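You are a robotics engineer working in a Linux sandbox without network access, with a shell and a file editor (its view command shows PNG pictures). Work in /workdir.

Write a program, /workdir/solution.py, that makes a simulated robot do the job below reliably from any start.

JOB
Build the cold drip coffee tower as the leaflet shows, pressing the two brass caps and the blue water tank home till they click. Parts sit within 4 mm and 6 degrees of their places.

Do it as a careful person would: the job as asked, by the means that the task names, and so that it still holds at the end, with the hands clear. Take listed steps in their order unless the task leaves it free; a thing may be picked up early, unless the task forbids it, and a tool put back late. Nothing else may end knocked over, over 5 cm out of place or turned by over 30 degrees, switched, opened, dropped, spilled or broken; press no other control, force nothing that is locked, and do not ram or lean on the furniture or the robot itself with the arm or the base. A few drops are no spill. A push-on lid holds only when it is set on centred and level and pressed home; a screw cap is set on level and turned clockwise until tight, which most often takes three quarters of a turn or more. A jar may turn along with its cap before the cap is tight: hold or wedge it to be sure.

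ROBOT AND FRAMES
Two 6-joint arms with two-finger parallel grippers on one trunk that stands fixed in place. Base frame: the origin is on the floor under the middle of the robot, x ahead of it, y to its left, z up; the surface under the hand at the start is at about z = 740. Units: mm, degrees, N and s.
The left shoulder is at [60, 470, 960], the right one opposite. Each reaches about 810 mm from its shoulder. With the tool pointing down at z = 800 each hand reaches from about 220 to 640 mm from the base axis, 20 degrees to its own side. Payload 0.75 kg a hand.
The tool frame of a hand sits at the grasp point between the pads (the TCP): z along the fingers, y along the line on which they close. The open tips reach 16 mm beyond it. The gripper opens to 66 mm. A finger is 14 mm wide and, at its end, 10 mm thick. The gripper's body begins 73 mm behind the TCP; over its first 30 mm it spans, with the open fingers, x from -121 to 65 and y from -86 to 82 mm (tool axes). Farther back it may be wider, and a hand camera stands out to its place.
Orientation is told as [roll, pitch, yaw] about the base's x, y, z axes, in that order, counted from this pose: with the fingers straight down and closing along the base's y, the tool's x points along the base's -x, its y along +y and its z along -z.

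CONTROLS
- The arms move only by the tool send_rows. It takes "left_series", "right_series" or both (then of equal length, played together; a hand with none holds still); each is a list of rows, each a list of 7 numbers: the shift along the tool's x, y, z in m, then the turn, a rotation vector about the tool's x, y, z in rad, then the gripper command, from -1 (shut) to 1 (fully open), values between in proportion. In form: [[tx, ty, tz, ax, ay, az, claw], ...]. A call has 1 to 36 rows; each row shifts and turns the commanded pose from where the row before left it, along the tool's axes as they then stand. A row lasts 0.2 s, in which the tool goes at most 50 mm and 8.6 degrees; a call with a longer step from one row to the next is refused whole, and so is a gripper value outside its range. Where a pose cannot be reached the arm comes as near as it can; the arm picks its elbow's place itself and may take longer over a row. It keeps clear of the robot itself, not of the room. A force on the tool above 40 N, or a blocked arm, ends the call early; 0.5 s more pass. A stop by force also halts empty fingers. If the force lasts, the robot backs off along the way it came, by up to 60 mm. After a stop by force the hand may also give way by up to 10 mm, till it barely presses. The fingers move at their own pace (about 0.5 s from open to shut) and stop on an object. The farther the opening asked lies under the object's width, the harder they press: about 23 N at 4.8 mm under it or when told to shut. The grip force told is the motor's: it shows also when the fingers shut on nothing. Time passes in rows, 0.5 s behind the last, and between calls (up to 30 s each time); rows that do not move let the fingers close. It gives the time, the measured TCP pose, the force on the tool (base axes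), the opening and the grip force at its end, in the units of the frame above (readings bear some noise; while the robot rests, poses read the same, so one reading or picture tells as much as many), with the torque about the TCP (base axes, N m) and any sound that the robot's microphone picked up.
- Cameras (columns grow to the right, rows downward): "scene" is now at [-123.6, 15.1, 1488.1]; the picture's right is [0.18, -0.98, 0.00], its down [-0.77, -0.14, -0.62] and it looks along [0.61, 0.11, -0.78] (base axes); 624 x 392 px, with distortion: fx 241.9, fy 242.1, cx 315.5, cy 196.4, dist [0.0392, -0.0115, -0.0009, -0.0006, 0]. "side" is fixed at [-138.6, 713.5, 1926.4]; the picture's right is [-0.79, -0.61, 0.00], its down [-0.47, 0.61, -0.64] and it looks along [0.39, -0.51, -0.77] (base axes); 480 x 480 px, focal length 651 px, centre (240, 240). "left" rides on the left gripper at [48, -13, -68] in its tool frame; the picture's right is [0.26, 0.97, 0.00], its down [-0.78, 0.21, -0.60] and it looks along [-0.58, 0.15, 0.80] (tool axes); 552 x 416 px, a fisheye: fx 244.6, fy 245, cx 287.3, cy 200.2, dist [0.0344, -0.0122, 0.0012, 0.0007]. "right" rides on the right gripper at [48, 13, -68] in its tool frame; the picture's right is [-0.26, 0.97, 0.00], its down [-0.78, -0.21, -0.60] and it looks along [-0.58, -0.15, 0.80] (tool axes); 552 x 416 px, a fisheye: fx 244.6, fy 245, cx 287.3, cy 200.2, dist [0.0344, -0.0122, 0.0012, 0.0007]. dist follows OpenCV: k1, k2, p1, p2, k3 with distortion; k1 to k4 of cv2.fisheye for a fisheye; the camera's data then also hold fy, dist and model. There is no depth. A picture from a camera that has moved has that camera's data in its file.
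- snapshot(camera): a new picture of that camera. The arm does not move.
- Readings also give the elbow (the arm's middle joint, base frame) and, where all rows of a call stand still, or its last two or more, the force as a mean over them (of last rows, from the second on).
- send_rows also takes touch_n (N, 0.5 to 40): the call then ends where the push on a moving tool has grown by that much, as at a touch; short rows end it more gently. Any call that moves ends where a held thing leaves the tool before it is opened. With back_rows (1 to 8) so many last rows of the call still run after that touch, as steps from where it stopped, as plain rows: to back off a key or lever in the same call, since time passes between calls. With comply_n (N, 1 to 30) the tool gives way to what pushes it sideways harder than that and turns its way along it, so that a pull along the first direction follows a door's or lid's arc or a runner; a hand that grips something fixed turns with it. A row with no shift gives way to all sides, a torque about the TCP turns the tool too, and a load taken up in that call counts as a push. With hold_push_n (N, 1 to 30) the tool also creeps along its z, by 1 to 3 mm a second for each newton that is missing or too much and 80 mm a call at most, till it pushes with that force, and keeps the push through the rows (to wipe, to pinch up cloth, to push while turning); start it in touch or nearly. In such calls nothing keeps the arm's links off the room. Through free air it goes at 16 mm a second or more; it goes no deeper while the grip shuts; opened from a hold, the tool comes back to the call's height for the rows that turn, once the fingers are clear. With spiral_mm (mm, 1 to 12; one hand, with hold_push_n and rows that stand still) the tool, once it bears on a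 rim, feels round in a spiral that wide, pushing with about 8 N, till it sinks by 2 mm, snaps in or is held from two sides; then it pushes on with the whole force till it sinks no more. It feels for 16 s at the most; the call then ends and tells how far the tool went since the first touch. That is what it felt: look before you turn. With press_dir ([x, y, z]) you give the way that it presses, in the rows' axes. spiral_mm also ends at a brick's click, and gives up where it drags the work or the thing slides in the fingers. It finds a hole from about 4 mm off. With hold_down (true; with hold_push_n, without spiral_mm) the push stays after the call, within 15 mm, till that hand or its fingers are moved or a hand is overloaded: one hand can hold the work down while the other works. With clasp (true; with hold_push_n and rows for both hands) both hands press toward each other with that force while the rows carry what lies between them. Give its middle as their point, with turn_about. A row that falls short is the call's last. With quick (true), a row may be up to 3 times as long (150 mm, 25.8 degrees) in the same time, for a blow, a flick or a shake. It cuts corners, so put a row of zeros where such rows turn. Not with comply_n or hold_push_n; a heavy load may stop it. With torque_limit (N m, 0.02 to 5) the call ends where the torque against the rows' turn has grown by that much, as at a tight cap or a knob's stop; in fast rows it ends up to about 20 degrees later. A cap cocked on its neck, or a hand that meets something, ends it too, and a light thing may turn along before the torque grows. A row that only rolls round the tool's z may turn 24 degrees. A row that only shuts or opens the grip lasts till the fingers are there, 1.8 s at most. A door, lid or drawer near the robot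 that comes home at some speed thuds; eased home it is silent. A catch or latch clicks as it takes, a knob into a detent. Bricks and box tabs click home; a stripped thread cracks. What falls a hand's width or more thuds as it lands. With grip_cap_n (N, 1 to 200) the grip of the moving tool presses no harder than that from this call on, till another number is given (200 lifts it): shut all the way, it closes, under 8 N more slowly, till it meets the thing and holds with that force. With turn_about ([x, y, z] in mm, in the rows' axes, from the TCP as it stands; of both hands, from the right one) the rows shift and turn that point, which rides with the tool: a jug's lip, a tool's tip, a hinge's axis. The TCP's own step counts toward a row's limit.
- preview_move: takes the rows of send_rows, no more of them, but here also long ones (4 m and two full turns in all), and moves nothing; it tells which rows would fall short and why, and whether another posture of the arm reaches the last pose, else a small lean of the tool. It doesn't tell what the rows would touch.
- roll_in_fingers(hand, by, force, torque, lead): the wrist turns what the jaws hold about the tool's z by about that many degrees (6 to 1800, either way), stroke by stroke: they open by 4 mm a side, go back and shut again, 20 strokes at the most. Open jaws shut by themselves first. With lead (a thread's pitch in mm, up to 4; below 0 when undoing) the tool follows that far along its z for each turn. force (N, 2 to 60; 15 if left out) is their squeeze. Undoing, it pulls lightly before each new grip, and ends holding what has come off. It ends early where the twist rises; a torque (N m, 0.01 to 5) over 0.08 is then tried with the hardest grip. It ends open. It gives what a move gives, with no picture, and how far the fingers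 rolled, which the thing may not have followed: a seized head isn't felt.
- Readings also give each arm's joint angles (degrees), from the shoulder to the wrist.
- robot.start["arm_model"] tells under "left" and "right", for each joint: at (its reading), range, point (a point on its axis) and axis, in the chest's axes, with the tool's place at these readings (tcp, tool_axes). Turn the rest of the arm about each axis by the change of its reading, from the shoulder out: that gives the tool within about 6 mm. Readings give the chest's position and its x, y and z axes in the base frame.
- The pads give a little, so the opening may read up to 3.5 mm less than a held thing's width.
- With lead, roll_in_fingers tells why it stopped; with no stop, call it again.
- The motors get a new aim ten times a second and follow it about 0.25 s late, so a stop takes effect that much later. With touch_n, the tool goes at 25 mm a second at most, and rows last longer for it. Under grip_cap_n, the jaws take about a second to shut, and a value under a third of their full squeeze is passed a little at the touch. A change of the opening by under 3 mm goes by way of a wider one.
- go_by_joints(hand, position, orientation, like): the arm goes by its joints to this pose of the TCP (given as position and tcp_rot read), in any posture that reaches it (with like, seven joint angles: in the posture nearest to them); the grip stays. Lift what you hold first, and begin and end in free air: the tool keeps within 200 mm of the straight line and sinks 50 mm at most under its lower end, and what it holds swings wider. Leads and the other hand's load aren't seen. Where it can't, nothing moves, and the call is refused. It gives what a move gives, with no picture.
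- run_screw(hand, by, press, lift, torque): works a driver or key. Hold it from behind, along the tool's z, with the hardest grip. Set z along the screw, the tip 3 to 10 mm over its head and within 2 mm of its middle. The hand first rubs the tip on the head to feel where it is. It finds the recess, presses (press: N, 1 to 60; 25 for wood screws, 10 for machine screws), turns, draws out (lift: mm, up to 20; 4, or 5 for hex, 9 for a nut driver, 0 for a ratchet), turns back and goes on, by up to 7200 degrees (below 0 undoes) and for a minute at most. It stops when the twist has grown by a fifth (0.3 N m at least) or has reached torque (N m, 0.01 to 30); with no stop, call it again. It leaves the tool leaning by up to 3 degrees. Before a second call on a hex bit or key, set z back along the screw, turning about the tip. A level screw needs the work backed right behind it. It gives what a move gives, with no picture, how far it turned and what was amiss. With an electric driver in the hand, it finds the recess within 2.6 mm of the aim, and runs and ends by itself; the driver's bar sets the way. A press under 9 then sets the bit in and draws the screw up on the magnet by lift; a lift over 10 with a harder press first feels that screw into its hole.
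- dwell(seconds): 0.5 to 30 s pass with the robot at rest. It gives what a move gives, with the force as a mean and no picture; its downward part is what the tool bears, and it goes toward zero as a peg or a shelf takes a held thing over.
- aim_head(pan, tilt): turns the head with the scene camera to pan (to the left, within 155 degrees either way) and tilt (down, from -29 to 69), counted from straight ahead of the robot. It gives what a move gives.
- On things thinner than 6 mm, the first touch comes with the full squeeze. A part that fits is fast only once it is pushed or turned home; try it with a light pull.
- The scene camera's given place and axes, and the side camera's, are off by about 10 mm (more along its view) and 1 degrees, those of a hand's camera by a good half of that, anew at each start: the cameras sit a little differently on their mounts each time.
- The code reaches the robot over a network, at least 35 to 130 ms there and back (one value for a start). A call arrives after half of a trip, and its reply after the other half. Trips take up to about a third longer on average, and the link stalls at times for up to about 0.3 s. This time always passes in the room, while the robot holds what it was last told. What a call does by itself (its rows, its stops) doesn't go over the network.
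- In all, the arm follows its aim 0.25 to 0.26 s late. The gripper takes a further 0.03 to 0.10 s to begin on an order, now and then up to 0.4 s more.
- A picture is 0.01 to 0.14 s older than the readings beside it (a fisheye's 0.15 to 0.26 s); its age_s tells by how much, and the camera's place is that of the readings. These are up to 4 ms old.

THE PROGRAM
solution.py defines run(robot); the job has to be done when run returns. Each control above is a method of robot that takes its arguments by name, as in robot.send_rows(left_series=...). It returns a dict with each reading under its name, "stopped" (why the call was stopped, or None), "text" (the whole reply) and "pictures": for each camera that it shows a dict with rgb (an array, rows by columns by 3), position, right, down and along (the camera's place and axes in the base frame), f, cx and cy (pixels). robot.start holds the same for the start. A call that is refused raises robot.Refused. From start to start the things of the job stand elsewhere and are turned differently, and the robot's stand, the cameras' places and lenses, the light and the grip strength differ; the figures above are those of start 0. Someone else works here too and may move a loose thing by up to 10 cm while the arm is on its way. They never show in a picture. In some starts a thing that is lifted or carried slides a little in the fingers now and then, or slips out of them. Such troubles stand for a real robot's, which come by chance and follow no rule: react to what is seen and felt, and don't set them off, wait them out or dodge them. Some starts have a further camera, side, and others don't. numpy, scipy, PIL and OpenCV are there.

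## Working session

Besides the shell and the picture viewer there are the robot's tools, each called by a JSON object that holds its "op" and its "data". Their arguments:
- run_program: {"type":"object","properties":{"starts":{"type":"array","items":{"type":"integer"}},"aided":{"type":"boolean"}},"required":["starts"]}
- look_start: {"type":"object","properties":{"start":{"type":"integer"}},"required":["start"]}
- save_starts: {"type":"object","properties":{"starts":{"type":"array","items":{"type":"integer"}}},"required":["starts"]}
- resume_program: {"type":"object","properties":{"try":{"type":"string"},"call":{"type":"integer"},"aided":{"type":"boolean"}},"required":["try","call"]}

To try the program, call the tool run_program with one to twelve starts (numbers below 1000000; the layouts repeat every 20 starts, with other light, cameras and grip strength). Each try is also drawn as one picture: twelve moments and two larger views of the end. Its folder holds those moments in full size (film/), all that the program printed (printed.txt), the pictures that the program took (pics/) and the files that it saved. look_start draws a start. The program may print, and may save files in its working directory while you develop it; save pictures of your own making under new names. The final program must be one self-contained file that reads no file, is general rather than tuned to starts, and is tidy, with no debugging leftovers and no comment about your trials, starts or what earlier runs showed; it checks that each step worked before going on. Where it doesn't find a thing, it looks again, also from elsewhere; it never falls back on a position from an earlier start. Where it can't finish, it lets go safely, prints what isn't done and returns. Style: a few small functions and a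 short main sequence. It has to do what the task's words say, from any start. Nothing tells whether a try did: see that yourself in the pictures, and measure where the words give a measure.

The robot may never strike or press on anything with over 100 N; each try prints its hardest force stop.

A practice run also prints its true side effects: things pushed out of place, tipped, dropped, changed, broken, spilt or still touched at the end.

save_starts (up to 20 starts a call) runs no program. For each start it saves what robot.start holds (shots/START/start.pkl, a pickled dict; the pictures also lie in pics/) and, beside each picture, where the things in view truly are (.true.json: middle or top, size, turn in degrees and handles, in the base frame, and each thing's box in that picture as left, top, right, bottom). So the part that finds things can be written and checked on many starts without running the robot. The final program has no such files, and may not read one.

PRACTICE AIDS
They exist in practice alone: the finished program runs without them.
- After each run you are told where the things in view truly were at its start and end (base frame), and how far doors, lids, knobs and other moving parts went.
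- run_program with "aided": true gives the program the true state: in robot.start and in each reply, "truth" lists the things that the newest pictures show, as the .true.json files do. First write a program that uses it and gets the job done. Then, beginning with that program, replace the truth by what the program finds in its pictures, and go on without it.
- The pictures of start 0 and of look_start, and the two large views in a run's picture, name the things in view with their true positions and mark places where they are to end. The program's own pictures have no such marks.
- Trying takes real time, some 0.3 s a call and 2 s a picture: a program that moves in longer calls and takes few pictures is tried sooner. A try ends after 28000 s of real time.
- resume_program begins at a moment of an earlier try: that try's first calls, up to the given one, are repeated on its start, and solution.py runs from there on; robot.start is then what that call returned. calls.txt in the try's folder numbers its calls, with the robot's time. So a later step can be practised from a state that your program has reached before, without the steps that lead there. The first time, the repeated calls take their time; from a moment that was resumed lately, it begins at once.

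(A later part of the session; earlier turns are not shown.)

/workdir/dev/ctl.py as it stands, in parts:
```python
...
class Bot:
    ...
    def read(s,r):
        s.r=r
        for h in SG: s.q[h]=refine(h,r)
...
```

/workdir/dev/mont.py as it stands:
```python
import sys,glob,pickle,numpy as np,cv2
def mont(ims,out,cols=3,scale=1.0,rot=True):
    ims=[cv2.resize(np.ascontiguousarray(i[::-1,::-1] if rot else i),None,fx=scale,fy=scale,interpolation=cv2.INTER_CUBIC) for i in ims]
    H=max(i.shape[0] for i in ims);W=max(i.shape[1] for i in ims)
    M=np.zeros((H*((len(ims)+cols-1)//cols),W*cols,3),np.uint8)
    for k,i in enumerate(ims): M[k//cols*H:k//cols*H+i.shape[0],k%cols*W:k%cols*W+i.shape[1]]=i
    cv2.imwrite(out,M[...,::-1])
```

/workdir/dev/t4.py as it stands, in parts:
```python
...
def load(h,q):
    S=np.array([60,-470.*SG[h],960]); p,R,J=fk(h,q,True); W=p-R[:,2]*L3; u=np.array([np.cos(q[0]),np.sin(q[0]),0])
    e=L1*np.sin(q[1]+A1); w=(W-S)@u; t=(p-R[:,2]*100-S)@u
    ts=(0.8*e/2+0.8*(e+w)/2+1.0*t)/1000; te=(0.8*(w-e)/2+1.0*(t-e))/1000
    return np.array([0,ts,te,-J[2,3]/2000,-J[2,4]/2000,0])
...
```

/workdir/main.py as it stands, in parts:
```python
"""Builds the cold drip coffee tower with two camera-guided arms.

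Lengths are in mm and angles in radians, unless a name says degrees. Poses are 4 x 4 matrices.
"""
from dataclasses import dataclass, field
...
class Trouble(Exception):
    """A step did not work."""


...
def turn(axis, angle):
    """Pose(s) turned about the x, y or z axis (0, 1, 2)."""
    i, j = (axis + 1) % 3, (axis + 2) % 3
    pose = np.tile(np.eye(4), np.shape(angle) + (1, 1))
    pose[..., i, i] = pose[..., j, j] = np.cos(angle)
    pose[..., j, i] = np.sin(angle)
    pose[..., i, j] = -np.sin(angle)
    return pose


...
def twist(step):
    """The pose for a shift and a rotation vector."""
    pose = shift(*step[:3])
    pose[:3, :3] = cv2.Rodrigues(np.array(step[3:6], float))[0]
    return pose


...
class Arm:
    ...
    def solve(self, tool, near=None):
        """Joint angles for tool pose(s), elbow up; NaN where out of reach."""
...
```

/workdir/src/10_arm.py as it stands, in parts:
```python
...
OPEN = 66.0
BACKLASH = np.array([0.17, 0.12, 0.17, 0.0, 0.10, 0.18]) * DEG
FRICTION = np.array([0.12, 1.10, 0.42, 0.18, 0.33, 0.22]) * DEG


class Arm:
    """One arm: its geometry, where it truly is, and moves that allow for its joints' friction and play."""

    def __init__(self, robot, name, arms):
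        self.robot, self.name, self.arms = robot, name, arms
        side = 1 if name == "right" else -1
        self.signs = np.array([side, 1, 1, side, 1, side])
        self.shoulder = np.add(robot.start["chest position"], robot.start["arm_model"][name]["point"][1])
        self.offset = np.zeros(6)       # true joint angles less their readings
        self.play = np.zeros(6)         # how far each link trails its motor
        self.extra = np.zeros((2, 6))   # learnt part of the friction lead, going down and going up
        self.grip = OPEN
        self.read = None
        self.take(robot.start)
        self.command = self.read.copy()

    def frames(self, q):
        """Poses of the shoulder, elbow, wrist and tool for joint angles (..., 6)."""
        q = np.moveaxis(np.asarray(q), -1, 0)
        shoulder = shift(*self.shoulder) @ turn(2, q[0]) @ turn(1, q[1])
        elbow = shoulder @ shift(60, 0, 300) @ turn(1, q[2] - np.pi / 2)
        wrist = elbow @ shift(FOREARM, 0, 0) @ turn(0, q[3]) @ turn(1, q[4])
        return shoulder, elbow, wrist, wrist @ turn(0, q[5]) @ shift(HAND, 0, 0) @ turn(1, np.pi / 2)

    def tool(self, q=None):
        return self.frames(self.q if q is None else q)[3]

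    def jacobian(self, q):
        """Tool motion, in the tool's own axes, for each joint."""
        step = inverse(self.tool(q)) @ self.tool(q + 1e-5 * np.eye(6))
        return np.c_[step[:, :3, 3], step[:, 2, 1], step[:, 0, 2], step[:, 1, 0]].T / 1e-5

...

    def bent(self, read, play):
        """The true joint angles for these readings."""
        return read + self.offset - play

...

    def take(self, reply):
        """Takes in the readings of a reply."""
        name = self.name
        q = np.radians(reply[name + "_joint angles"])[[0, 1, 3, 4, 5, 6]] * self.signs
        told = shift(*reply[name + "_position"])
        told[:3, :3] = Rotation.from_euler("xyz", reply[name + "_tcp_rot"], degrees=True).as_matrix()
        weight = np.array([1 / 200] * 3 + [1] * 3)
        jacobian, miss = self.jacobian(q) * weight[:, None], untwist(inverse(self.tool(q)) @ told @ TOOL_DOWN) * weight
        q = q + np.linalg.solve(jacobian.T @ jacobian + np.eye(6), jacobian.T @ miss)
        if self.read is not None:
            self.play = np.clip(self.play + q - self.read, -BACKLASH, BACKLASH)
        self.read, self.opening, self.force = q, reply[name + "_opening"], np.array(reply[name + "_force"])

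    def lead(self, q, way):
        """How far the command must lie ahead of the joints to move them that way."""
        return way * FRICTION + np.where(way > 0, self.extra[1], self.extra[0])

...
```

View /workdir/v/a.png

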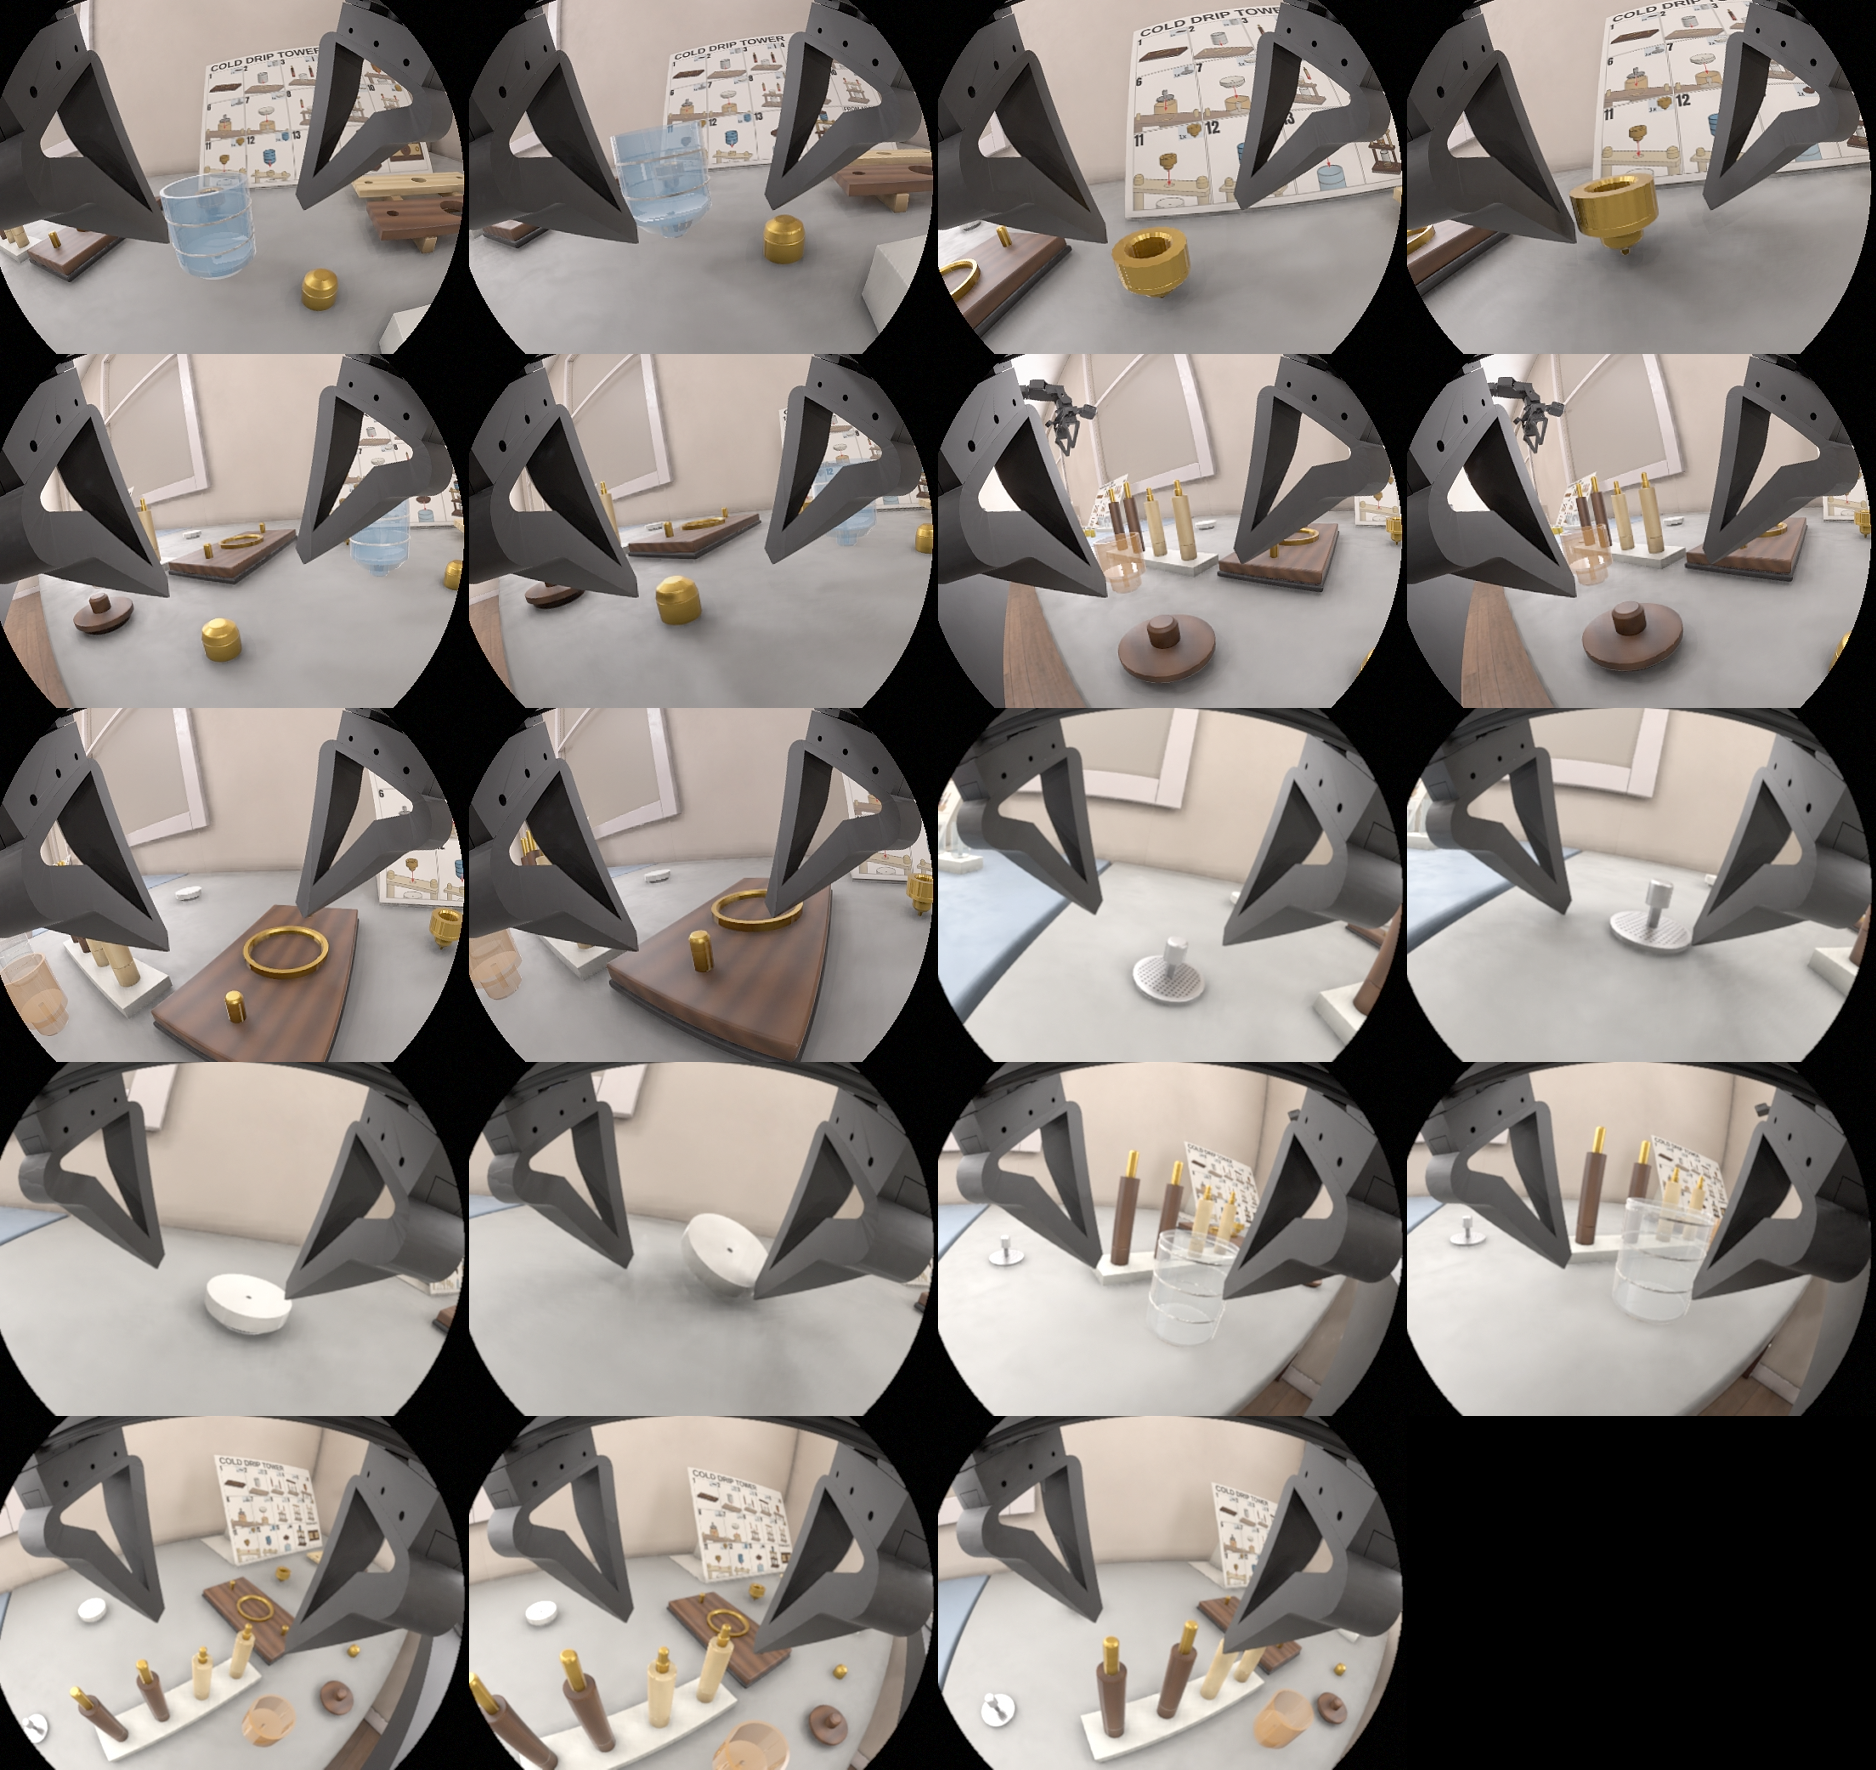

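```bash
cd /workdir; cat > src/00_head.py <<'E'
"""Builds the cold drip coffee tower with two camera-guided arms.

Lengths are in mm and angles in radians, unless a name says degrees. Poses are 4 x 4 matrices.
"""
from dataclasses import dataclass
from itertools import product

import cv2
import numpy as np
from numpy.linalg import norm
from scipy.spatial import ConvexHull
from scipy.spatial.transform import Rotation

DEG = np.pi / 180
TABLE = 740.0
UP = np.array([0.0, 0.0, 1.0])
RANDOM = np.random.default_rng(0)


class Trouble(Exception):
    """A step did not work."""


# ---------------------------------------------------------------- poses

def turn(axis, angle):
    """Pose(s) turned about the x, y or z axis (0, 1, 2)."""
    i, j = (axis + 1) % 3, (axis + 2) % 3
    pose = np.tile(np.eye(4), np.shape(angle) + (1, 1))
    pose[..., i, i] = pose[..., j, j] = np.cos(angle)
    pose[..., j, i] = np.sin(angle)
    pose[..., i, j] = -np.sin(angle)
    return pose


def shift(x, y, z):
    """Shifted pose(s)."""
    offset = np.stack(np.broadcast_arrays(x, y, z), -1)
    pose = np.tile(np.eye(4), offset.shape[:-1] + (1, 1))
    pose[..., :3, 3] = offset
    return pose


def twist(step):
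    """The pose for a shift and a rotation vector."""
    pose = shift(*step[:3])
    pose[:3, :3] = cv2.Rodrigues(np.array(step[3:6], float))[0]
    return pose


def untwist(pose):
    return np.r_[pose[:3, 3], Rotation.from_matrix(pose[:3, :3]).as_rotvec()]


def adjoint(pose):
    """Carries a small twist from a pose's own axes to its parent's."""
    axes = pose[:3, :3]
    return np.block([[axes, np.cross(pose[:3, 3], axes.T).T], [np.zeros((3, 3)), axes]])


def inverse(pose):
    return np.linalg.inv(pose)


def apply(pose, points):
    return np.asarray(points, float) @ np.swapaxes(pose[..., :3, :3], -1, -2) + (
        pose[..., None, :3, 3] if pose.ndim > 2 else pose[:3, 3])


def wrap(angle, period=2 * np.pi):
    return (angle + period / 2) % period - period / 2


def yaw_of(pose):
    return np.arctan2(pose[1, 0], pose[0, 0])


def lean_of(pose):
    return np.arccos(np.clip(pose[2, 2], -1, 1))


def spread(mm, degrees):
    """Standard deviations of a twist, each given as one number or three."""
    return np.r_[np.broadcast_to(mm, 3), np.broadcast_to(degrees, 3) * DEG]


TOOL_DOWN = turn(1, np.pi)


E
cat > src/05_belief.py <<'E'
# ---------------------------------------------------------------- what is known, and how well

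class Belief:
    """A Kalman filter over the errors of all poses and of the arms' calibration, six numbers for each."""

    def __init__(self, room=44):
        self.nudges, self.cov = [], np.zeros((6 * room, 6 * room))

    def add(self, nudge, deviations):
        """Takes on six numbers; nudge(step) corrects them."""
        slot = slice(6 * len(self.nudges), 6 * len(self.nudges) + 6)
        self.nudges.append(nudge)
        self.fade(slot, 0, deviations)
        return slot

    def fade(self, slot, keep, deviations):
        """Keeps a share of what is known of these numbers, and adds fresh doubt."""
        self.cov[slot] *= keep
        self.cov[:, slot] *= keep
        self.cov[slot, slot] += np.diag(np.square(deviations))

    def fuse(self, slopes, information, pull):
        """Takes in a measurement of slopes @ errors, in information form."""
        cross = self.cov @ slopes.T
        gain = cross @ inverse(np.eye(6) + information @ slopes @ cross)
        self.cov -= gain @ information @ cross.T
        self.cov = (self.cov + self.cov.T) / 2
        for nudge, step in zip(self.nudges, (gain @ pull).reshape(-1, 6)):
            nudge(step)


class Node:
    """An uncertain pose, told from its parent's (or from the base frame)."""

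    def __init__(self, belief, parent=None, local=np.eye(4), deviations=np.zeros(6)):
        self.belief, self.parent, self.local = belief, parent, local
        self.slot = belief.add(self.nudge, deviations)

    def nudge(self, step):
        self.local = self.local @ twist(step)

    def pose(self):
        return self.parent.pose() @ self.local if self.parent else self.local

    def slopes(self):
        """This pose's twist, in the base frame, for each of the belief's numbers."""
        slopes = self.parent.slopes() if self.parent else np.zeros((6, len(self.belief.cov)))
        slopes[:, self.slot] += adjoint(self.pose())
        return slopes

    def put(self, parent, pose, deviations):
        """Starts afresh at a pose in the base frame, riding on parent."""
        self.parent, self.local = parent, inverse(parent.pose()) @ pose if parent else pose
        self.belief.fade(self.slot, 0, deviations)

    def loosen(self, deviations):
        self.belief.fade(self.slot, 1, deviations)


E
cat > src/08_shapes.py <<'E'
# ---------------------------------------------------------------- shapes

class Hull:
    """A convex solid, as the planes that bound it."""

    def __init__(self, corners):
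        self.corners = np.array(corners, float)
        self.planes = np.unique(ConvexHull(self.corners).equations.round(5), axis=0).astype(np.float32)
        self.middle = (self.corners.min(0) + self.corners.max(0)) / 2
        self.radius = norm(self.corners - self.middle, axis=1).max()

    def heights(self, points):
        return np.float32(points) @ self.planes[:, :3].T + self.planes[:, 3]

    def hides(self, points, eye, grow):
        """Which points lie behind the solid, grown by so much."""
        near, far = self.heights(eye) - grow, self.heights(points) - grow
        share = near / np.where(near == far, 1e-9, near - far)
        enter = np.where(near > 0, np.where(far < 0, share, 2), 0).max(1)
        leave = np.where((far > 0) & (near <= 0), share, 1).min(1)
        return enter < leave


@dataclass
class Shape:
    """Solids, and the straight edges, rings (x, radius, z) and turned walls (x, r0, z0, r1, z1) that show."""
    hulls: tuple = ()
    edges: tuple = ()
    rings: tuple = ()
    walls: tuple = ()

    def __add__(self, other):
        return Shape(*(a + b for a, b in zip(vars(self).values(), vars(other).values())))

    def outline(self, eye, step):
        """Points along all lines that could show from eye, and the lines' directions there."""
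        lines, points, ways = list(self.edges), [np.zeros((0, 3))], [np.zeros((0, 3))]
        for x, r0, z0, r1, z1 in self.walls:
            graze = (r0 + (r1 - r0) * (eye[2] - z0) / (z1 - z0)) / np.hypot(eye[0] - x, eye[1])
            for side in (-1, 1) if abs(graze) < 1 else ():
                angle = np.arctan2(eye[1], eye[0] - x) + side * np.arccos(graze)
                lines.append([(x + r * np.cos(angle), r * np.sin(angle), z) for r, z in ((r0, z0), (r1, z1))])
        for start, end in np.array(lines, float).reshape(-1, 2, 3):
            count = int(norm(end - start) / step)
            points.append(start + np.outer((np.arange(count) + 0.5) / max(count, 1), end - start))
            ways.append(np.tile((end - start) / norm(end - start), (count, 1)))
        for x, radius, z in self.rings:
            angle = np.linspace(0, 2 * np.pi, max(4, int(2 * np.pi * radius / step)), endpoint=False)
            points.append(np.c_[x + radius * np.cos(angle), radius * np.sin(angle), z + 0 * angle])
            ways.append(np.c_[-np.sin(angle), np.cos(angle), 0 * angle])
        return np.vstack(points), np.vstack(ways)


def lathe(*profile, x=0):
    """A turned shape from its (radius, height) corners, bottom first."""
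    walls = tuple((x, *a, *b) for a, b in zip(profile, profile[1:]) if b[1] > a[1])
    angles = np.arange(16) * np.pi / 8
    hulls = tuple(Hull([(x + r * np.cos(a), r * np.sin(a), z) for r, z in ((r0, z0), (r1, z1)) for a in angles])
                  for _, r0, z0, r1, z1 in walls)
    return Shape(hulls, (), tuple((x, r, z) for r, z in profile), walls)


def rings(*circles, x=0):
    return Shape(rings=tuple((x, r, z) for r, z in circles))


def prism(bottom, top):
    """The solid between two outlines with as many corners each."""
    edges = [pair for face in (bottom, top) for pair in zip(face, face[1:] + face[:1])] + list(zip(bottom, top))
    return Shape((Hull(bottom + top),), tuple(edges))


def block(xs, ys, zs):
    corners = [(xs[0], ys[0]), (xs[1], ys[0]), (xs[1], ys[1]), (xs[0], ys[1])]
    return prism(*([(x, y, z) for x, y in corners] for z in zs))


def slab(length, width, low, high):
    return block((-length / 2, length / 2), (-width / 2, width / 2), (low, high))


E
cat > src/20_picture.py <<'E'
# ---------------------------------------------------------------- pictures

class Picture:
    """A hand camera's fisheye picture, with its edges."""

    def __init__(self, data):
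        self.focal, self.centre = np.array([data["f"], data["fy"]]), np.array([data["cx"], data["cy"]])
        self.lens = np.r_[data["dist"][::-1], 1]
        self.rgb = cv2.GaussianBlur(data["rgb"].astype(np.float32), (0, 0), 0.7)
        tones = self.rgb @ np.float32([[0.33, 0.8, -0.4], [0.34, 0, 0.8], [0.33, -0.8, -0.4]])
        self.light = cv2.GaussianBlur(tones[..., 0], (0, 0), 2) + 25
        self.across, self.down = (cv2.Sobel(tones, -1, *order) / 8 for order in ((1, 0), (0, 1)))
        doubled = ((self.across + 1j * self.down) ** 2).sum(2)
        self.grain = (doubled / (np.abs(doubled) + (0.02 * self.light) ** 2)).astype(np.complex64)
        self.blurred = {0: self.grain}

    def project(self, points):
        """Pixels for points in the camera's axes."""
        off_axis = np.hypot(points[..., 0], points[..., 1]) + 1e-9
        angle = np.minimum(np.arctan2(off_axis, points[..., 2]), 1.3)
        return points[..., :2] * (angle * np.polyval(self.lens, angle ** 2) / off_axis)[..., None] * self.focal + self.centre

    def shows(self, pixels):
        corner = np.array(self.light.shape[::-1])
        return (norm(pixels - self.centre, axis=-1) < 265) & ((pixels > 4) & (pixels < corner - 5)).all(-1)

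    def lines(self, points, ways):
        """Pixels for points on lines, and the lines' normals there."""
        pixels = self.project(points)
        along = self.project(points + 0.1 * ways) - pixels
        return pixels, along[..., ::-1] * [-1, 1] / (norm(along, axis=-1, keepdims=True) + 1e-12)

    def support(self, pixels, normals, blur=0):
        """From -1 to 1: whether an edge with such a normal passes each pixel."""
        if blur not in self.blurred:
            self.blurred[blur] = cv2.GaussianBlur(self.grain.real, (0, 0), blur) + 1j * cv2.GaussianBlur(self.grain.imag, (0, 0), blur)
        return (pick(self.blurred[blur], pixels) * (normals[..., 0] - 1j * normals[..., 1]) ** 2).real

    def nearest_edges(self, pixels, normals, reach):
        """How far along each normal the best edge lies, and how clear it is (0 to 1)."""
        offsets = np.arange(-reach - 1, reach + 1.1, 0.5)
        normal, rays = normals[:, None], pixels[:, None] + offsets[:, None] * normals[:, None]
        steep = norm(sum(sample(self.across, rays + k * normal[..., ::-1] * [1, -1]) * normal[..., :1]
                         + sample(self.down, rays + k * normal[..., ::-1] * [1, -1]) * normal[..., 1:]
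                         for k in (-1, 0, 1)), axis=-1) / 3 / pick(self.light, pixels)[:, None]
        before, at, after = steep[:, :-2], steep[:, 1:-1], steep[:, 2:]
        peaks = at * ((at > before) & (at >= after))
        best = np.arange(len(pixels)), np.argmax(peaks / (peaks + 0.05) * np.exp(-0.8 * (offsets[1:-1] / reach) ** 2), 1)
        between = (before - after)[best] / np.minimum((before - 2 * at + after)[best], -1e-9)
        return offsets[best[1] + 1] + np.clip(between, -1, 1) / 4, peaks[best] ** 2 / (peaks[best] ** 2 + 0.015 ** 2)


def pick(image, pixels):
    height, width = image.shape[:2]
    return image[np.clip(pixels[..., 1] + 0.5, 0, height - 1).astype(int), np.clip(pixels[..., 0] + 0.5, 0, width - 1).astype(int)]


def sample(image, pixels):
    return cv2.remap(image, np.float32(pixels), None, cv2.INTER_LINEAR, borderMode=cv2.BORDER_REPLICATE)


def hidden(points, eye, shape, grow):
    """Which points the shape hides from eye, all in its own axes."""
    covered, rays = np.zeros(len(points), bool), points - eye
    rays = rays / norm(rays, axis=1, keepdims=True)
    for hull in shape.hulls:
        to = hull.middle - eye
        near = (to @ to - np.maximum(rays @ to, 0) ** 2 < (hull.radius + 3) ** 2) & ~covered
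        if near.any():
            covered[near] = hull.hides(points[near], eye, grow)
    return covered


def visible_outline(picture, shape, pose, screens, spacing=3):
    """The shape's outline, less what it and the screens hide. Poses are told from the camera."""
    eye = inverse(pose)[:3, 3]
    scale = np.mean([norm(hull.middle - eye) for hull in shape.hulls]) / picture.focal[0]
    points, ways = shape.outline(eye, spacing * scale)
    keep = picture.shows(picture.project(apply(pose, points))) & ~hidden(points, eye, shape, -0.2)
    for screen, place in screens:
        back = inverse(place)
        keep[keep] = ~hidden(apply(back @ pose, points[keep]), back[:3, 3], screen, 1.0)
    return points[keep], ways[keep]


def pixel_slopes(picture, pose, points):
    """How the points' pixels move with a twist of the pose: (points, 2, 6)."""
    steps = spread(0.01, 0.01)
    moved = apply(np.array([pose @ twist(step) for step in np.diag(steps)]), points)
    return np.moveaxis(picture.project(moved) - picture.project(apply(pose, points)), 0, -1) / steps


@dataclass
class Fit:
    """A shape's pose as fitted in a picture, how much of its outline bears it out, and what that tells."""
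    pose: np.ndarray
    support: float = 0.0
    count: int = 0
    information: np.ndarray = None
    pull: np.ndarray = None


def roughly_align(picture, shape, pose, cov, screens, reach):
    """Tries many poses within cov, up to some pixels away, and returns the one best borne out by edges."""
    while True:
        points, ways = visible_outline(picture, shape, pose, screens)
        if len(points) < 8:
            return pose
        some = RANDOM.permutation(len(points))[:160]
        points, ways = points[some], ways[some]
        pixels, normals = picture.lines(apply(pose, points), ways @ pose[:3, :3].T)
        slopes = pixel_slopes(picture, pose, points)
        leash = np.einsum("nik,nil->kl", slopes, slopes) / len(points) / reach ** 2
        near = cov @ inverse(np.eye(6) + leash @ cov)
        sizes, axes = np.linalg.eigh((near + near.T) / 2)
        root = axes * np.sqrt(np.maximum(sizes, 0))
        swings = np.sqrt(np.maximum(np.linalg.eigvalsh(root.T @ leash @ root), 0)) * reach
        if swings.max() < 0.6:
            return pose
        blur = int(np.clip(round(swings.max() / 4), 0, 4))
        draws = RANDOM.normal(size=(int(min(np.prod(1 + 2.5 * swings / (1 + blur)) * 8, 5000)), 6)) * 1.3
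        draws[0] = 0
        moves = np.float32(draws @ root.T @ slopes.reshape(-1, 6).T).reshape(len(draws), -1, 2)
        scores = picture.support(np.float32(pixels) + moves, np.float32(normals), blur).mean(1)
        best = np.argmax(scores * np.exp(-0.01 * (draws ** 2).sum(1)))
        pose, reach = pose @ twist(root @ draws[best]), min(reach, swings.max()) / 2.5


def track(picture, shape, expected, cov, screens, guess=None, reach=12):
    """Fits a shape's outline to the picture's edges, near a pose that is expected with covariance cov."""
    pose = roughly_align(picture, shape, expected if guess is None else guess, cov, screens, reach)
    for band in (3, 2.5, 2, 1.5):
        points, ways = visible_outline(picture, shape, pose, screens)
        if len(points) < 12:
            return Fit(pose)
        pixels, normals = picture.lines(apply(pose, points), ways @ pose[:3, :3].T)
        offsets, clarity = picture.nearest_edges(pixels, normals, band)
        slopes = np.einsum("nik,ni->nk", pixel_slopes(picture, pose, points), normals)
        step = untwist(inverse(expected) @ pose)
        offsets = offsets + slopes @ step
        variance = 0.4 ** 2 + (0.25 * picture.focal[0] / norm(apply(pose, points), axis=1)) ** 2
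        for _ in range(4):
            weights = clarity / (1 + ((offsets - slopes @ step) / (0.4 * band)) ** 2)
            trust = weights / variance / (1 + weights.sum() / 30)
            information, pull = slopes.T @ (trust[:, None] * slopes), slopes.T @ (trust * offsets)
            step = cov @ np.linalg.solve(np.eye(6) + information @ cov, pull)
        pose = expected @ twist(step)
    pixels, normals = picture.lines(apply(pose, points), ways @ pose[:3, :3].T)
    return Fit(pose, picture.support(pixels, normals).mean(), len(points), information, pull)


E
cat build.py; python3 - <<'E'
import pickle,numpy as np
d=pickle.load(open('/workdir/shots/0/start.pkl','rb'))
import sys; sys.path[:0]=['/workdir']
from main import *
class R: start=d
for s in (0,1,2,3):
  d=pickle.load(open(f'/workdir/shots/{s}/start.pkl','rb'))
  for h in ('left','right'):
    p=d['pictures'][h]; C=np.eye(4); C[:3,:3]=np.array([p['right'],p['down'],p['along']]).T; C[:3,3]=p['position']
    told=shift(*d[h+'_position']); told[:3,:3]=Rotation.from_euler('xyz',d[h+'_tcp_rot'],degrees=True).as_matrix()
    print(s,h,(inverse(told@TOOL_DOWN)@C)[:3].round(3).tolist(),p['f'],p['cx'],p['dist'])
E
```

```text
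import glob
open('/workdir/main.py','w').write('\n\n'.join(open(f).read() for f in sorted(glob.glob('/workdir/src/*.py'))))
0 left [[0.255, -0.775, -0.578, 48.679], [0.967, 0.205, 0.153, -13.307], [0.0, -0.598, 0.801, -67.789]] 244.6 287.3 [ 0.0344 -0.0122  0.0012  0.0007]
0 right [[-0.258, -0.774, -0.578, 48.37], [0.966, -0.207, -0.154, 12.292], [-0.0, -0.598, 0.801, -67.79]] 244.6 287.3 [ 0.0344 -0.0122  0.0012  0.0007]
1 left [[0.256, -0.776, -0.577, 48.455], [0.967, 0.207, 0.151, -13.027], [0.002, -0.596, 0.803, -67.74]] 244.6 287.3 [ 0.0344 -0.0122  0.0012  0.0007]
1 right [[-0.255, -0.776, -0.577, 48.337], [0.967, -0.204, -0.153, 11.989], [0.001, -0.597, 0.802, -67.961]] 244.6 287.3 [ 0.0344 -0.0122  0.0012  0.0007]
2 left [[0.255, -0.776, -0.577, 48.371], [0.967, 0.205, 0.152, -13.594], [0.001, -0.596, 0.803, -67.51]] 244.6 287.3 [ 0.0344 -0.0122  0.0012  0.0007]
2 right [[-0.256, -0.777, -0.576, 48.177], [0.967, -0.206, -0.152, 11.686], [-0.0, -0.596, 0.803, -68.291]] 244.6 287.3 [ 0.0344 -0.0122  0.0012  0.0007]
3 left [[0.257, -0.776, -0.576, 46.936], [0.966, 0.207, 0.154, -11.309], [-0.0, -0.596, 0.803, -67.738]] 244.6 287.3 [ 0.0344 -0.0122  0.0012  0.0007]
3 right [[-0.254, -0.777, -0.576, 46.736], [0.967, -0.204, -0.152, 13.427], [0.001, -0.596, 0.803, -67.733]] 244.6 287.3 [ 0.0344 -0.0122  0.0012  0.0007]
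```

```bash
cd /workdir; python3 - <<'E'
s=open('src/10_arm.py').read()
a=s.index('BACKLASH ='); b=s.index('    def frames')
s=s[:a]+'''BACKLASH = np.array([0.17, 0.12, 0.17, 0.0, 0.10, 0.18]) * DEG
FRICTION = np.array([0.05, 1.05, 0.45, 0.15, 0.17, 0.13]) * DEG
DROOP = np.array([0.0, 0.28, 0.13, 0.3, 0.3, 0.0]) * DEG  # of the motors, for each 100 mm of lever
WANDER = spread(1.5, 0.25)  # what the calibration leaves unexplained


class Arm:
    """One arm: its geometry, where it truly is, and moves that allow for its joints' friction and play."""

    def __init__(self, robot, name, belief, arms):
        self.robot, self.name, self.belief, self.arms = robot, name, belief, arms
        side = 1 if name == "right" else -1
        self.signs = np.array([side, 1, 1, side, 1, side])
        self.shoulder = np.add(robot.start["chest position"], robot.start["arm_model"][name]["point"][1])
        self.offset = np.zeros(6)       # true joint angles less their readings
        self.sag = np.zeros(6)          # how the links bend, for each 100 mm of lever
        self.play = np.zeros(6)         # how far each link trails its motor
        self.extra = np.zeros((2, 6))   # learnt part of the friction lead, going down and going up
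        self.offset_slot = belief.add(self.offset.__iadd__, np.full(6, 2.5 * DEG))
        self.sag_slot = belief.add(self.sag.__iadd__, np.array([0, 0.15, 0.15, 0.2, 0.2, 0]) * DEG)
        self.hand = Node(belief, self, deviations=WANDER)
        self.grip, self.read = OPEN, None
        self.take(robot.start)
        self.command = self.read.copy()
        view = robot.start["pictures"][name]
        camera = shift(*view["position"])
        camera[:3, :3] = Rotation.from_matrix(np.c_[view["right"], view["down"], view["along"]]).as_matrix()
        self.camera = Node(belief, self.hand, inverse(self.tool(self.read)) @ camera, spread(4, 0.7))

'''+s[b:]
a=s.index('    def bent'); b=s.index('    def take')
s=s[:a]+'''    def levers(self, q):
        """The lever of the hand's weight about each joint, in units of 100 mm."""
        heights = (self.tool(q + 1e-5 * np.eye(7, 6)) @ [0, 0, -110, 1])[:, 2]
        return (heights[:6] - heights[6]) / 1e-3

    def bend(self, q):
        """True joint angles less their readings, play aside."""
        return self.offset - self.sag * self.levers(q)

    @property
    def q(self):
        return self.read + self.bend(self.read) - self.play

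    def pose(self):
        return self.tool(self.q)

    def slopes(self):
        slopes = np.zeros((6, len(self.belief.cov)))
        slopes[:, self.offset_slot] = adjoint(self.pose()) @ self.jacobian(self.q)
        slopes[:, self.sag_slot] = -slopes[:, self.offset_slot] * self.levers(self.read)
        return slopes

'''+s[b:]
s=s.replace('''    def tool(self, q=None):
        return self.frames(self.q if q is None else q)[3]''','''    def tool(self, q):
        return self.frames(q)[3]''')
s=s.replace('''            self.play = np.clip(self.play + q - self.read, -BACKLASH, BACKLASH)
''','''            self.play = np.clip(self.play + q - self.read, -BACKLASH, BACKLASH)
            moved = norm(q - self.read) / DEG
            keep = np.exp(-(moved / 60) ** 2 - min(moved, 3) / 150)
            self.hand.local = twist(keep * untwist(self.hand.local))
            self.belief.fade(self.hand.slot, keep, np.sqrt(1 - keep ** 2) * WANDER)
''')
open('src/10_arm.py','w').write(s)
E
python3 build.py
cat > dev/off.py <<'E'
"offline helpers"
import sys,pickle; sys.path[:0]=['/workdir/dev','/workdir']
from main import *
from mont import mont
np.set_printoptions(precision=2,suppress=True,linewidth=200)
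class Fake:
    def __init__(s,start): s.start=start
def arms_of(start):
    b=Belief(); arms=[]; arms+=[Arm(Fake(start),h,b,arms) for h in('left','right')]; return b,{a.name:a for a in arms}
def overlay(rgb,pic,items,scale=2,gam=0.7):
    im=cv2.resize((255*(rgb/255)**gam).astype(np.uint8),None,fx=scale,fy=scale,interpolation=cv2.INTER_CUBIC)
    for k,(shape,pose,screens) in enumerate(items):
        P,_=visible_outline(pic,shape,pose,screens,3)
        for u,v in pic.project(apply(pose,P)): cv2.circle(im,(int(round((u+.5)*scale-.5)),int(round((v+.5)*scale-.5))),0 if scale<3 else 1,(0,255,0),-1)
    return im
E
cat > dev/f1.py <<'E'
from off import *
from scipy.optimize import least_squares
def finger(g):
    tw,ti,to,bw,bv,bi,bo=g
    return prism([(-bw,bi,-20),(bw,bi,-20),(bv,bo,-20),(-bv,bo,-20)],[(-tw,ti,16),(tw,ti,16),(tw,to,16),(-tw,to,16)])
def wedge(g):
    s=finger(g); return Shape(s.hulls,s.edges[4:])
data=[]
for s in (1,21,41):
    L=pickle.load(open(f'runs/007_start{s}/log.pkl','rb')); b,A=arms_of(L[0]['r'])
    for h in A:
        data.append([A[h].camera.local,[(e['pic']['rgb'],Picture(e['pic']),e['r'][h+'_opening']) for e in L if e.get('tag')=='fing' and e['cam']==h]]); 
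    del L
def place(w,s): return turn(2,np.pi*s)@shift(0,w/2,0)
if __name__=='__main__':
    g=np.array([4,0,2,17,17,2.8,17.])
    ims=[]
    for m,ps in data:
        rgb,pic,w=ps[3]; ims.append(overlay(rgb,pic,[(wedge(g),inverse(m)@place(w,s),[]) for s in(0,1)],2,.5)[200:])
    mont(ims,'v/a.png',2,0.85)
E
python3 dev/f1.py
```

```text
(no output)
```

View /workdir/v/a.png

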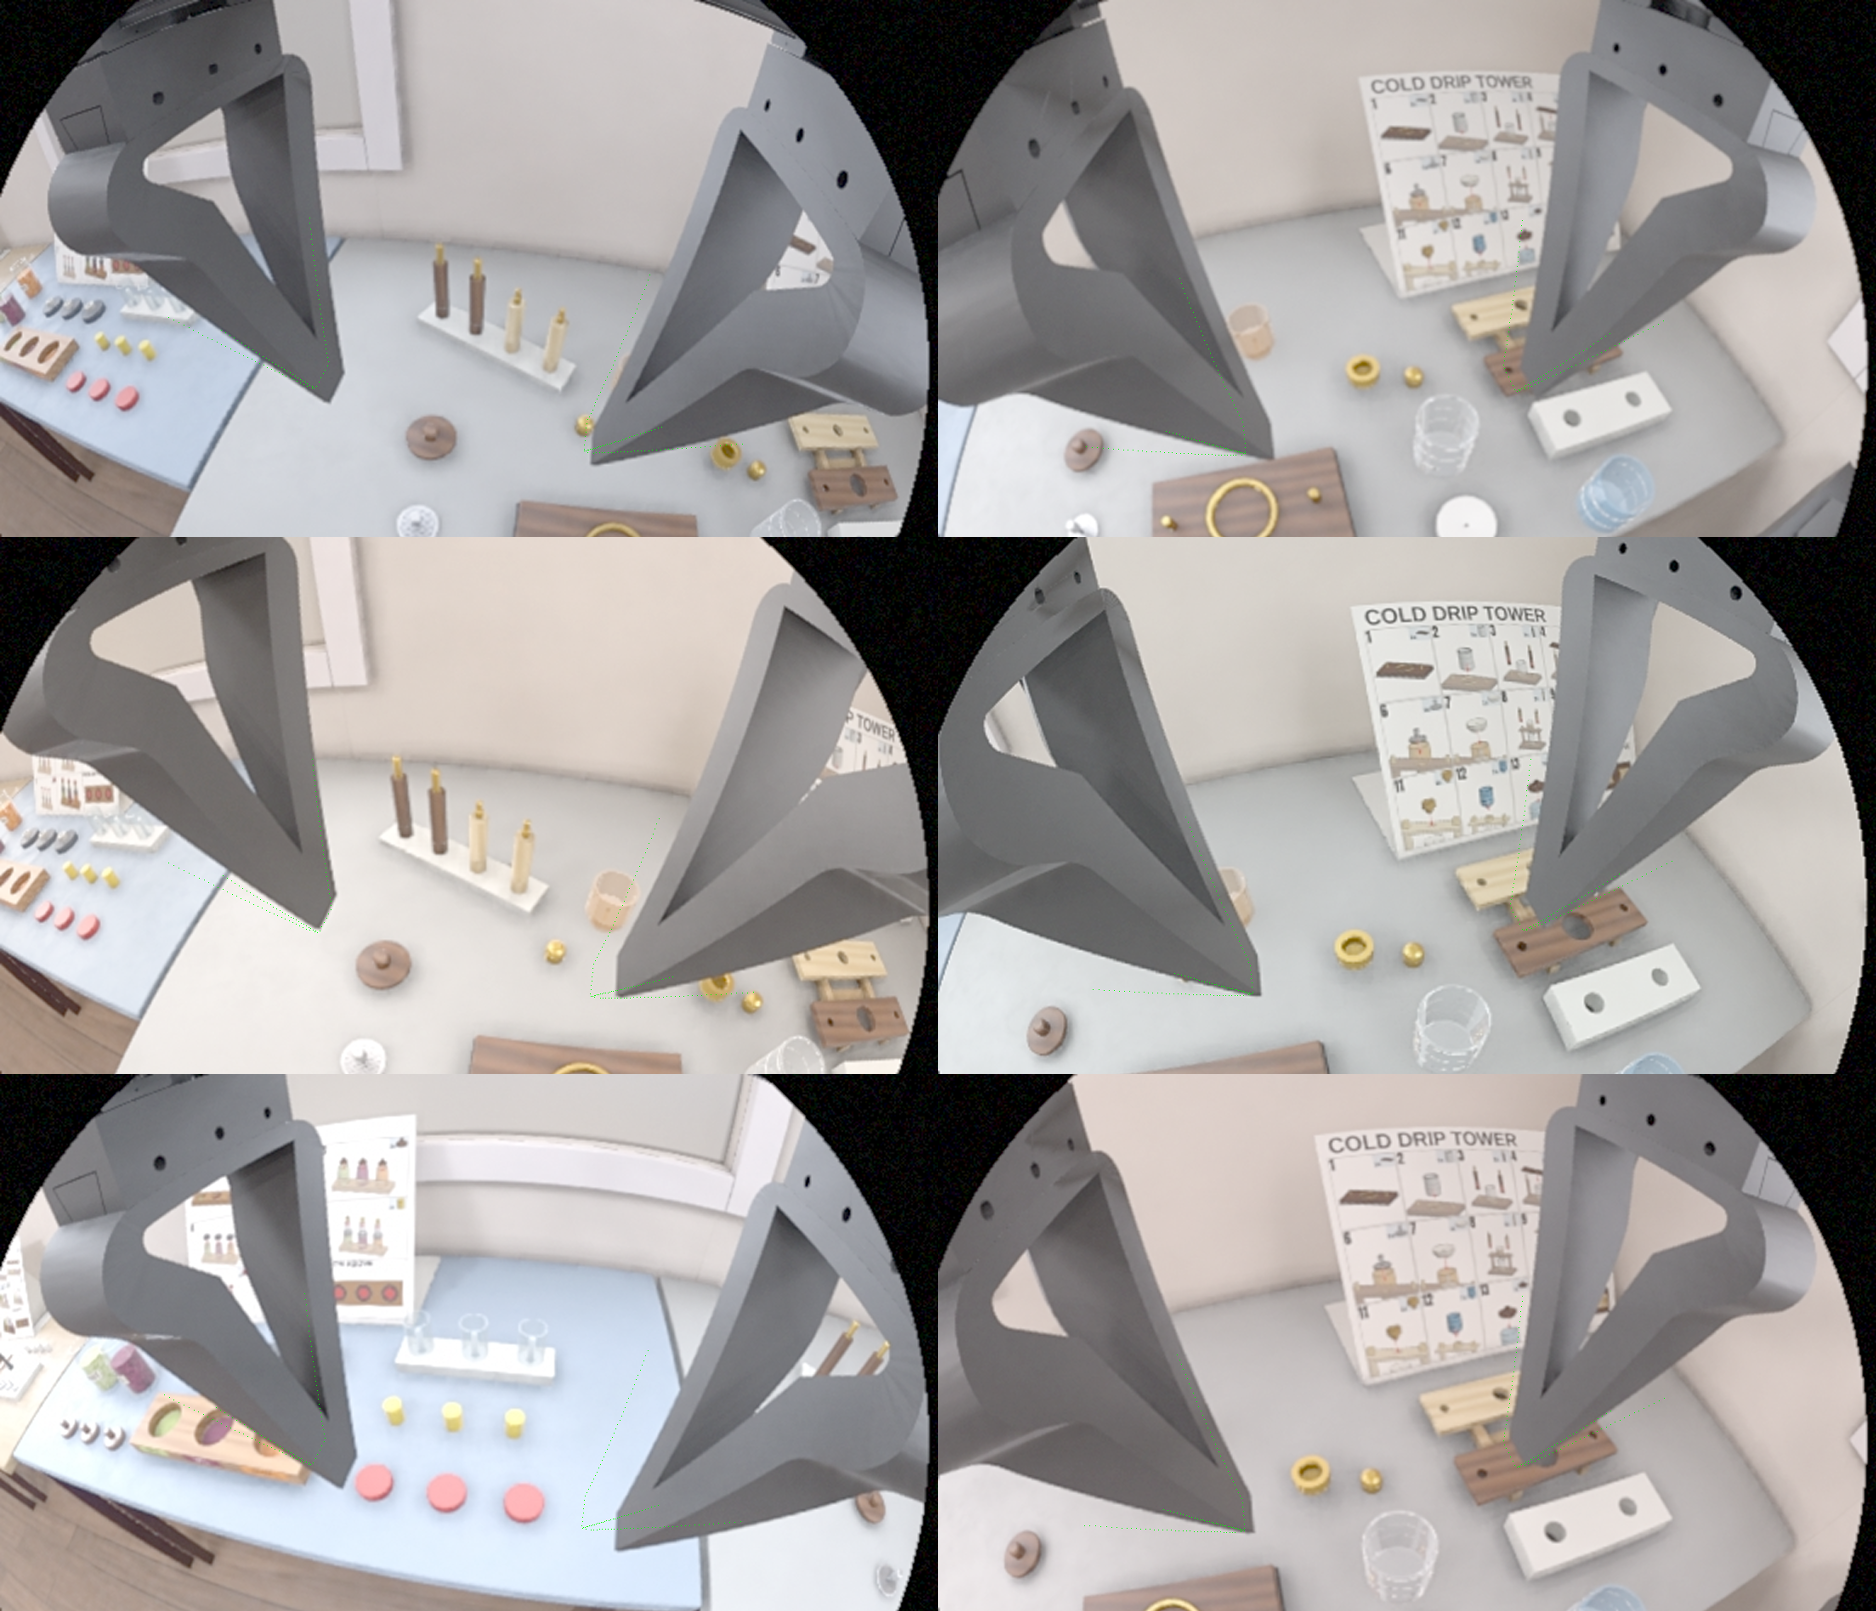

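```bash
cd /workdir; cat > dev/f2.py <<'E'
from f1 import *
def both(g,w):
    out=Shape()
    tw,ti,to,bw,bv,bi,bo=g
    for s in (1,-1):
        f=prism(*[[(x,s*(y+w/2),z) for x,y,z in face] for face in ([(-bw,bi,-20),(bw,bi,-20),(bv,bo,-20),(-bv,bo,-20)],[(-tw,ti,16),(tw,ti,16),(tw,to,16),(-tw,to,16)])])
        out=out+Shape(f.hulls,f.edges[4:])
    return out
def samples(sh):
    E=np.array(sh.edges,float); out=[]; W=[]
    for k,(a,b) in enumerate(E):
        n=20 if k%8>=4 else 4 if k%2==0 else 1
        out.append(a+np.outer((np.arange(n)+.5)/n,b-a)); W.append(np.tile((b-a)/norm(b-a),(n,1)))
    return np.vstack(out),np.vstack(W)
g=np.array([4,0,2,14,12,2.8,13.]); cov=np.diag(spread(4,.7)**2)
M=[]
for m,ps in data:
    rgb,pic,w=ps[3]; Ad=adjoint(m); f=track(pic,both(g,w),inverse(m),Ad@cov@Ad.T,[],reach=20); M.append(untwist(inverse(m)@inverse(f.pose))); print(f.support,M[-1]/spread(1,1))
x=np.r_[g,np.ravel(M)]
for band in (8,6,4,3,2,2,1.5):
    obs=[]
    for c,(m,ps) in enumerate(data):
        pose=inverse(m@twist(x[7+6*c:13+6*c]))
        for rgb,pic,w in ps:
            sh=both(x[:7],w); P,W=samples(sh); ok=~hidden(P,inverse(pose)[:3,3],sh,-0.1)
            uv,n=pic.lines(apply(pose,P),W@pose[:3,:3].T); off,cl=pic.nearest_edges(uv,n,band); obs.append((c,pic,w,uv+off[:,None]*n,n,np.sqrt(cl)*ok))
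    def res(x):
        r=[]; cache={}
        for c,pic,w,uv,n,wt in obs:
            pose=inverse(data[c][0]@twist(x[7+6*c:13+6*c]))
            if w not in cache:
                tw,ti,to,bw,bv,bi,bo=x[:7]; E=[]
                for s in(1,-1):
                    B,T=[[(a,s*(y+w/2),z) for a,y,z in face] for face in ([(-bw,bi,-20),(bw,bi,-20),(bv,bo,-20),(-bv,bo,-20)],[(-tw,ti,16),(tw,ti,16),(tw,to,16),(-tw,to,16)])]
                    E+=list(zip(T,T[1:]+T[:1]))+list(zip(B,T))
                cache[w]=samples(Shape(edges=E))[0]
            r.append(((pic.project(apply(pose,cache[w]))-uv)*n).sum(1)*wt)
        return np.r_[np.concatenate(r),(x[7:].reshape(-1,6)/spread(4,.7)).ravel()*0.7]
    S=least_squares(res,x,loss='soft_l1',f_scale=band*.25,x_scale=np.r_[np.ones(7),np.tile(spread(1,1),6)],max_nfev=6); x=S.x; print(band,x[:7],np.sqrt(np.mean(S.fun**2)))
print(x[7:].reshape(-1,6)/spread(1,1))
print([ (data[c][0]@twist(x[7+6*c:13+6*c]))[:3,3].round(1) for c in range(6)],[ps[0][1].focal for m,ps in data])
ims=[]
for c,k in ((0,3),(1,0),(2,1),(5,2)):
    m,ps=data[c]; rgb,pic,w=ps[k]; ims.append(overlay(rgb,pic,[(both(x[:7],w),inverse(m@twist(x[7+6*c:13+6*c])),[])],3,.5)[350:1000,200:1450])
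mont(ims,'v/a.png',2,0.75)
E
python3 dev/f2.py
```

```text
0.6470366901071776 [ 0.91  5.37 -4.94  0.55  0.6  -0.11]
0.6663633859569703 [ 4.75  4.1  -8.58  0.16  0.57 -0.38]
0.6436252197727427 [2.7  1.49 2.12 0.55 0.19 0.46]
0.5845382743494671 [ 2.59  1.46 -2.16  0.04  0.22 -0.03]
0.7264621744301827 [ 7.48  7.69 -4.77  0.07  0.45  0.34]
0.5750902205686321 [ 1.76  2.86 -5.41  0.43  0.06  0.19]
8 [ 4.84 -0.08  0.62 17.2  12.57  3.65 18.59] 1.3950699522187364
6 [ 5.18 -0.08  0.38 17.89 12.05  3.84 20.68] 1.1444052659150463
4 [ 5.17 -0.02  0.44 17.73 11.71  3.7  20.01] 0.8743764946641576
3 [ 5.18  0.04  0.51 17.6  11.57  3.61 19.48] 0.7659516466732129
2 [ 5.2   0.08  0.59 17.53 11.62  3.57 18.96] 0.6158428100908319
2 [ 5.21  0.09  0.63 17.54 11.7   3.56 18.61] 0.5857444245725115
1.5 [ 5.2   0.09  0.69 17.53 11.71  3.52 18.38] 0.49325221555176324
[[ 1.24  2.66 -4.19 -0.41  0.92 -0.24]
 [ 4.93  1.29 -3.5   0.12  0.58 -0.05]
 [ 1.4  -1.74  7.13  0.22  0.87  0.18]
 [ 3.1  -2.64  3.4  -0.81  0.11  0.41]
 [ 7.16  4.46 -0.16 -0.32  0.57  0.18]
 [ 3.18 -0.71 -0.48 -0.11 -0.61  0.7 ]]
[array([ 49.5, -11.9, -72.5]), array([ 48.3,  16.9, -71.4]), array([ 44.6,  -9.4, -60.6]), array([ 46.6,  16.2, -63.5]), array([ 46.4,  -6.1, -70.4]), array([ 47.8,  14.8, -67.8])] [array([244.6, 245. ]), array([244.6, 245. ]), array([244.6, 245. ]), array([244.6, 245. ]), array([244.6, 245. ]), array([244.6, 245. ])]
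```

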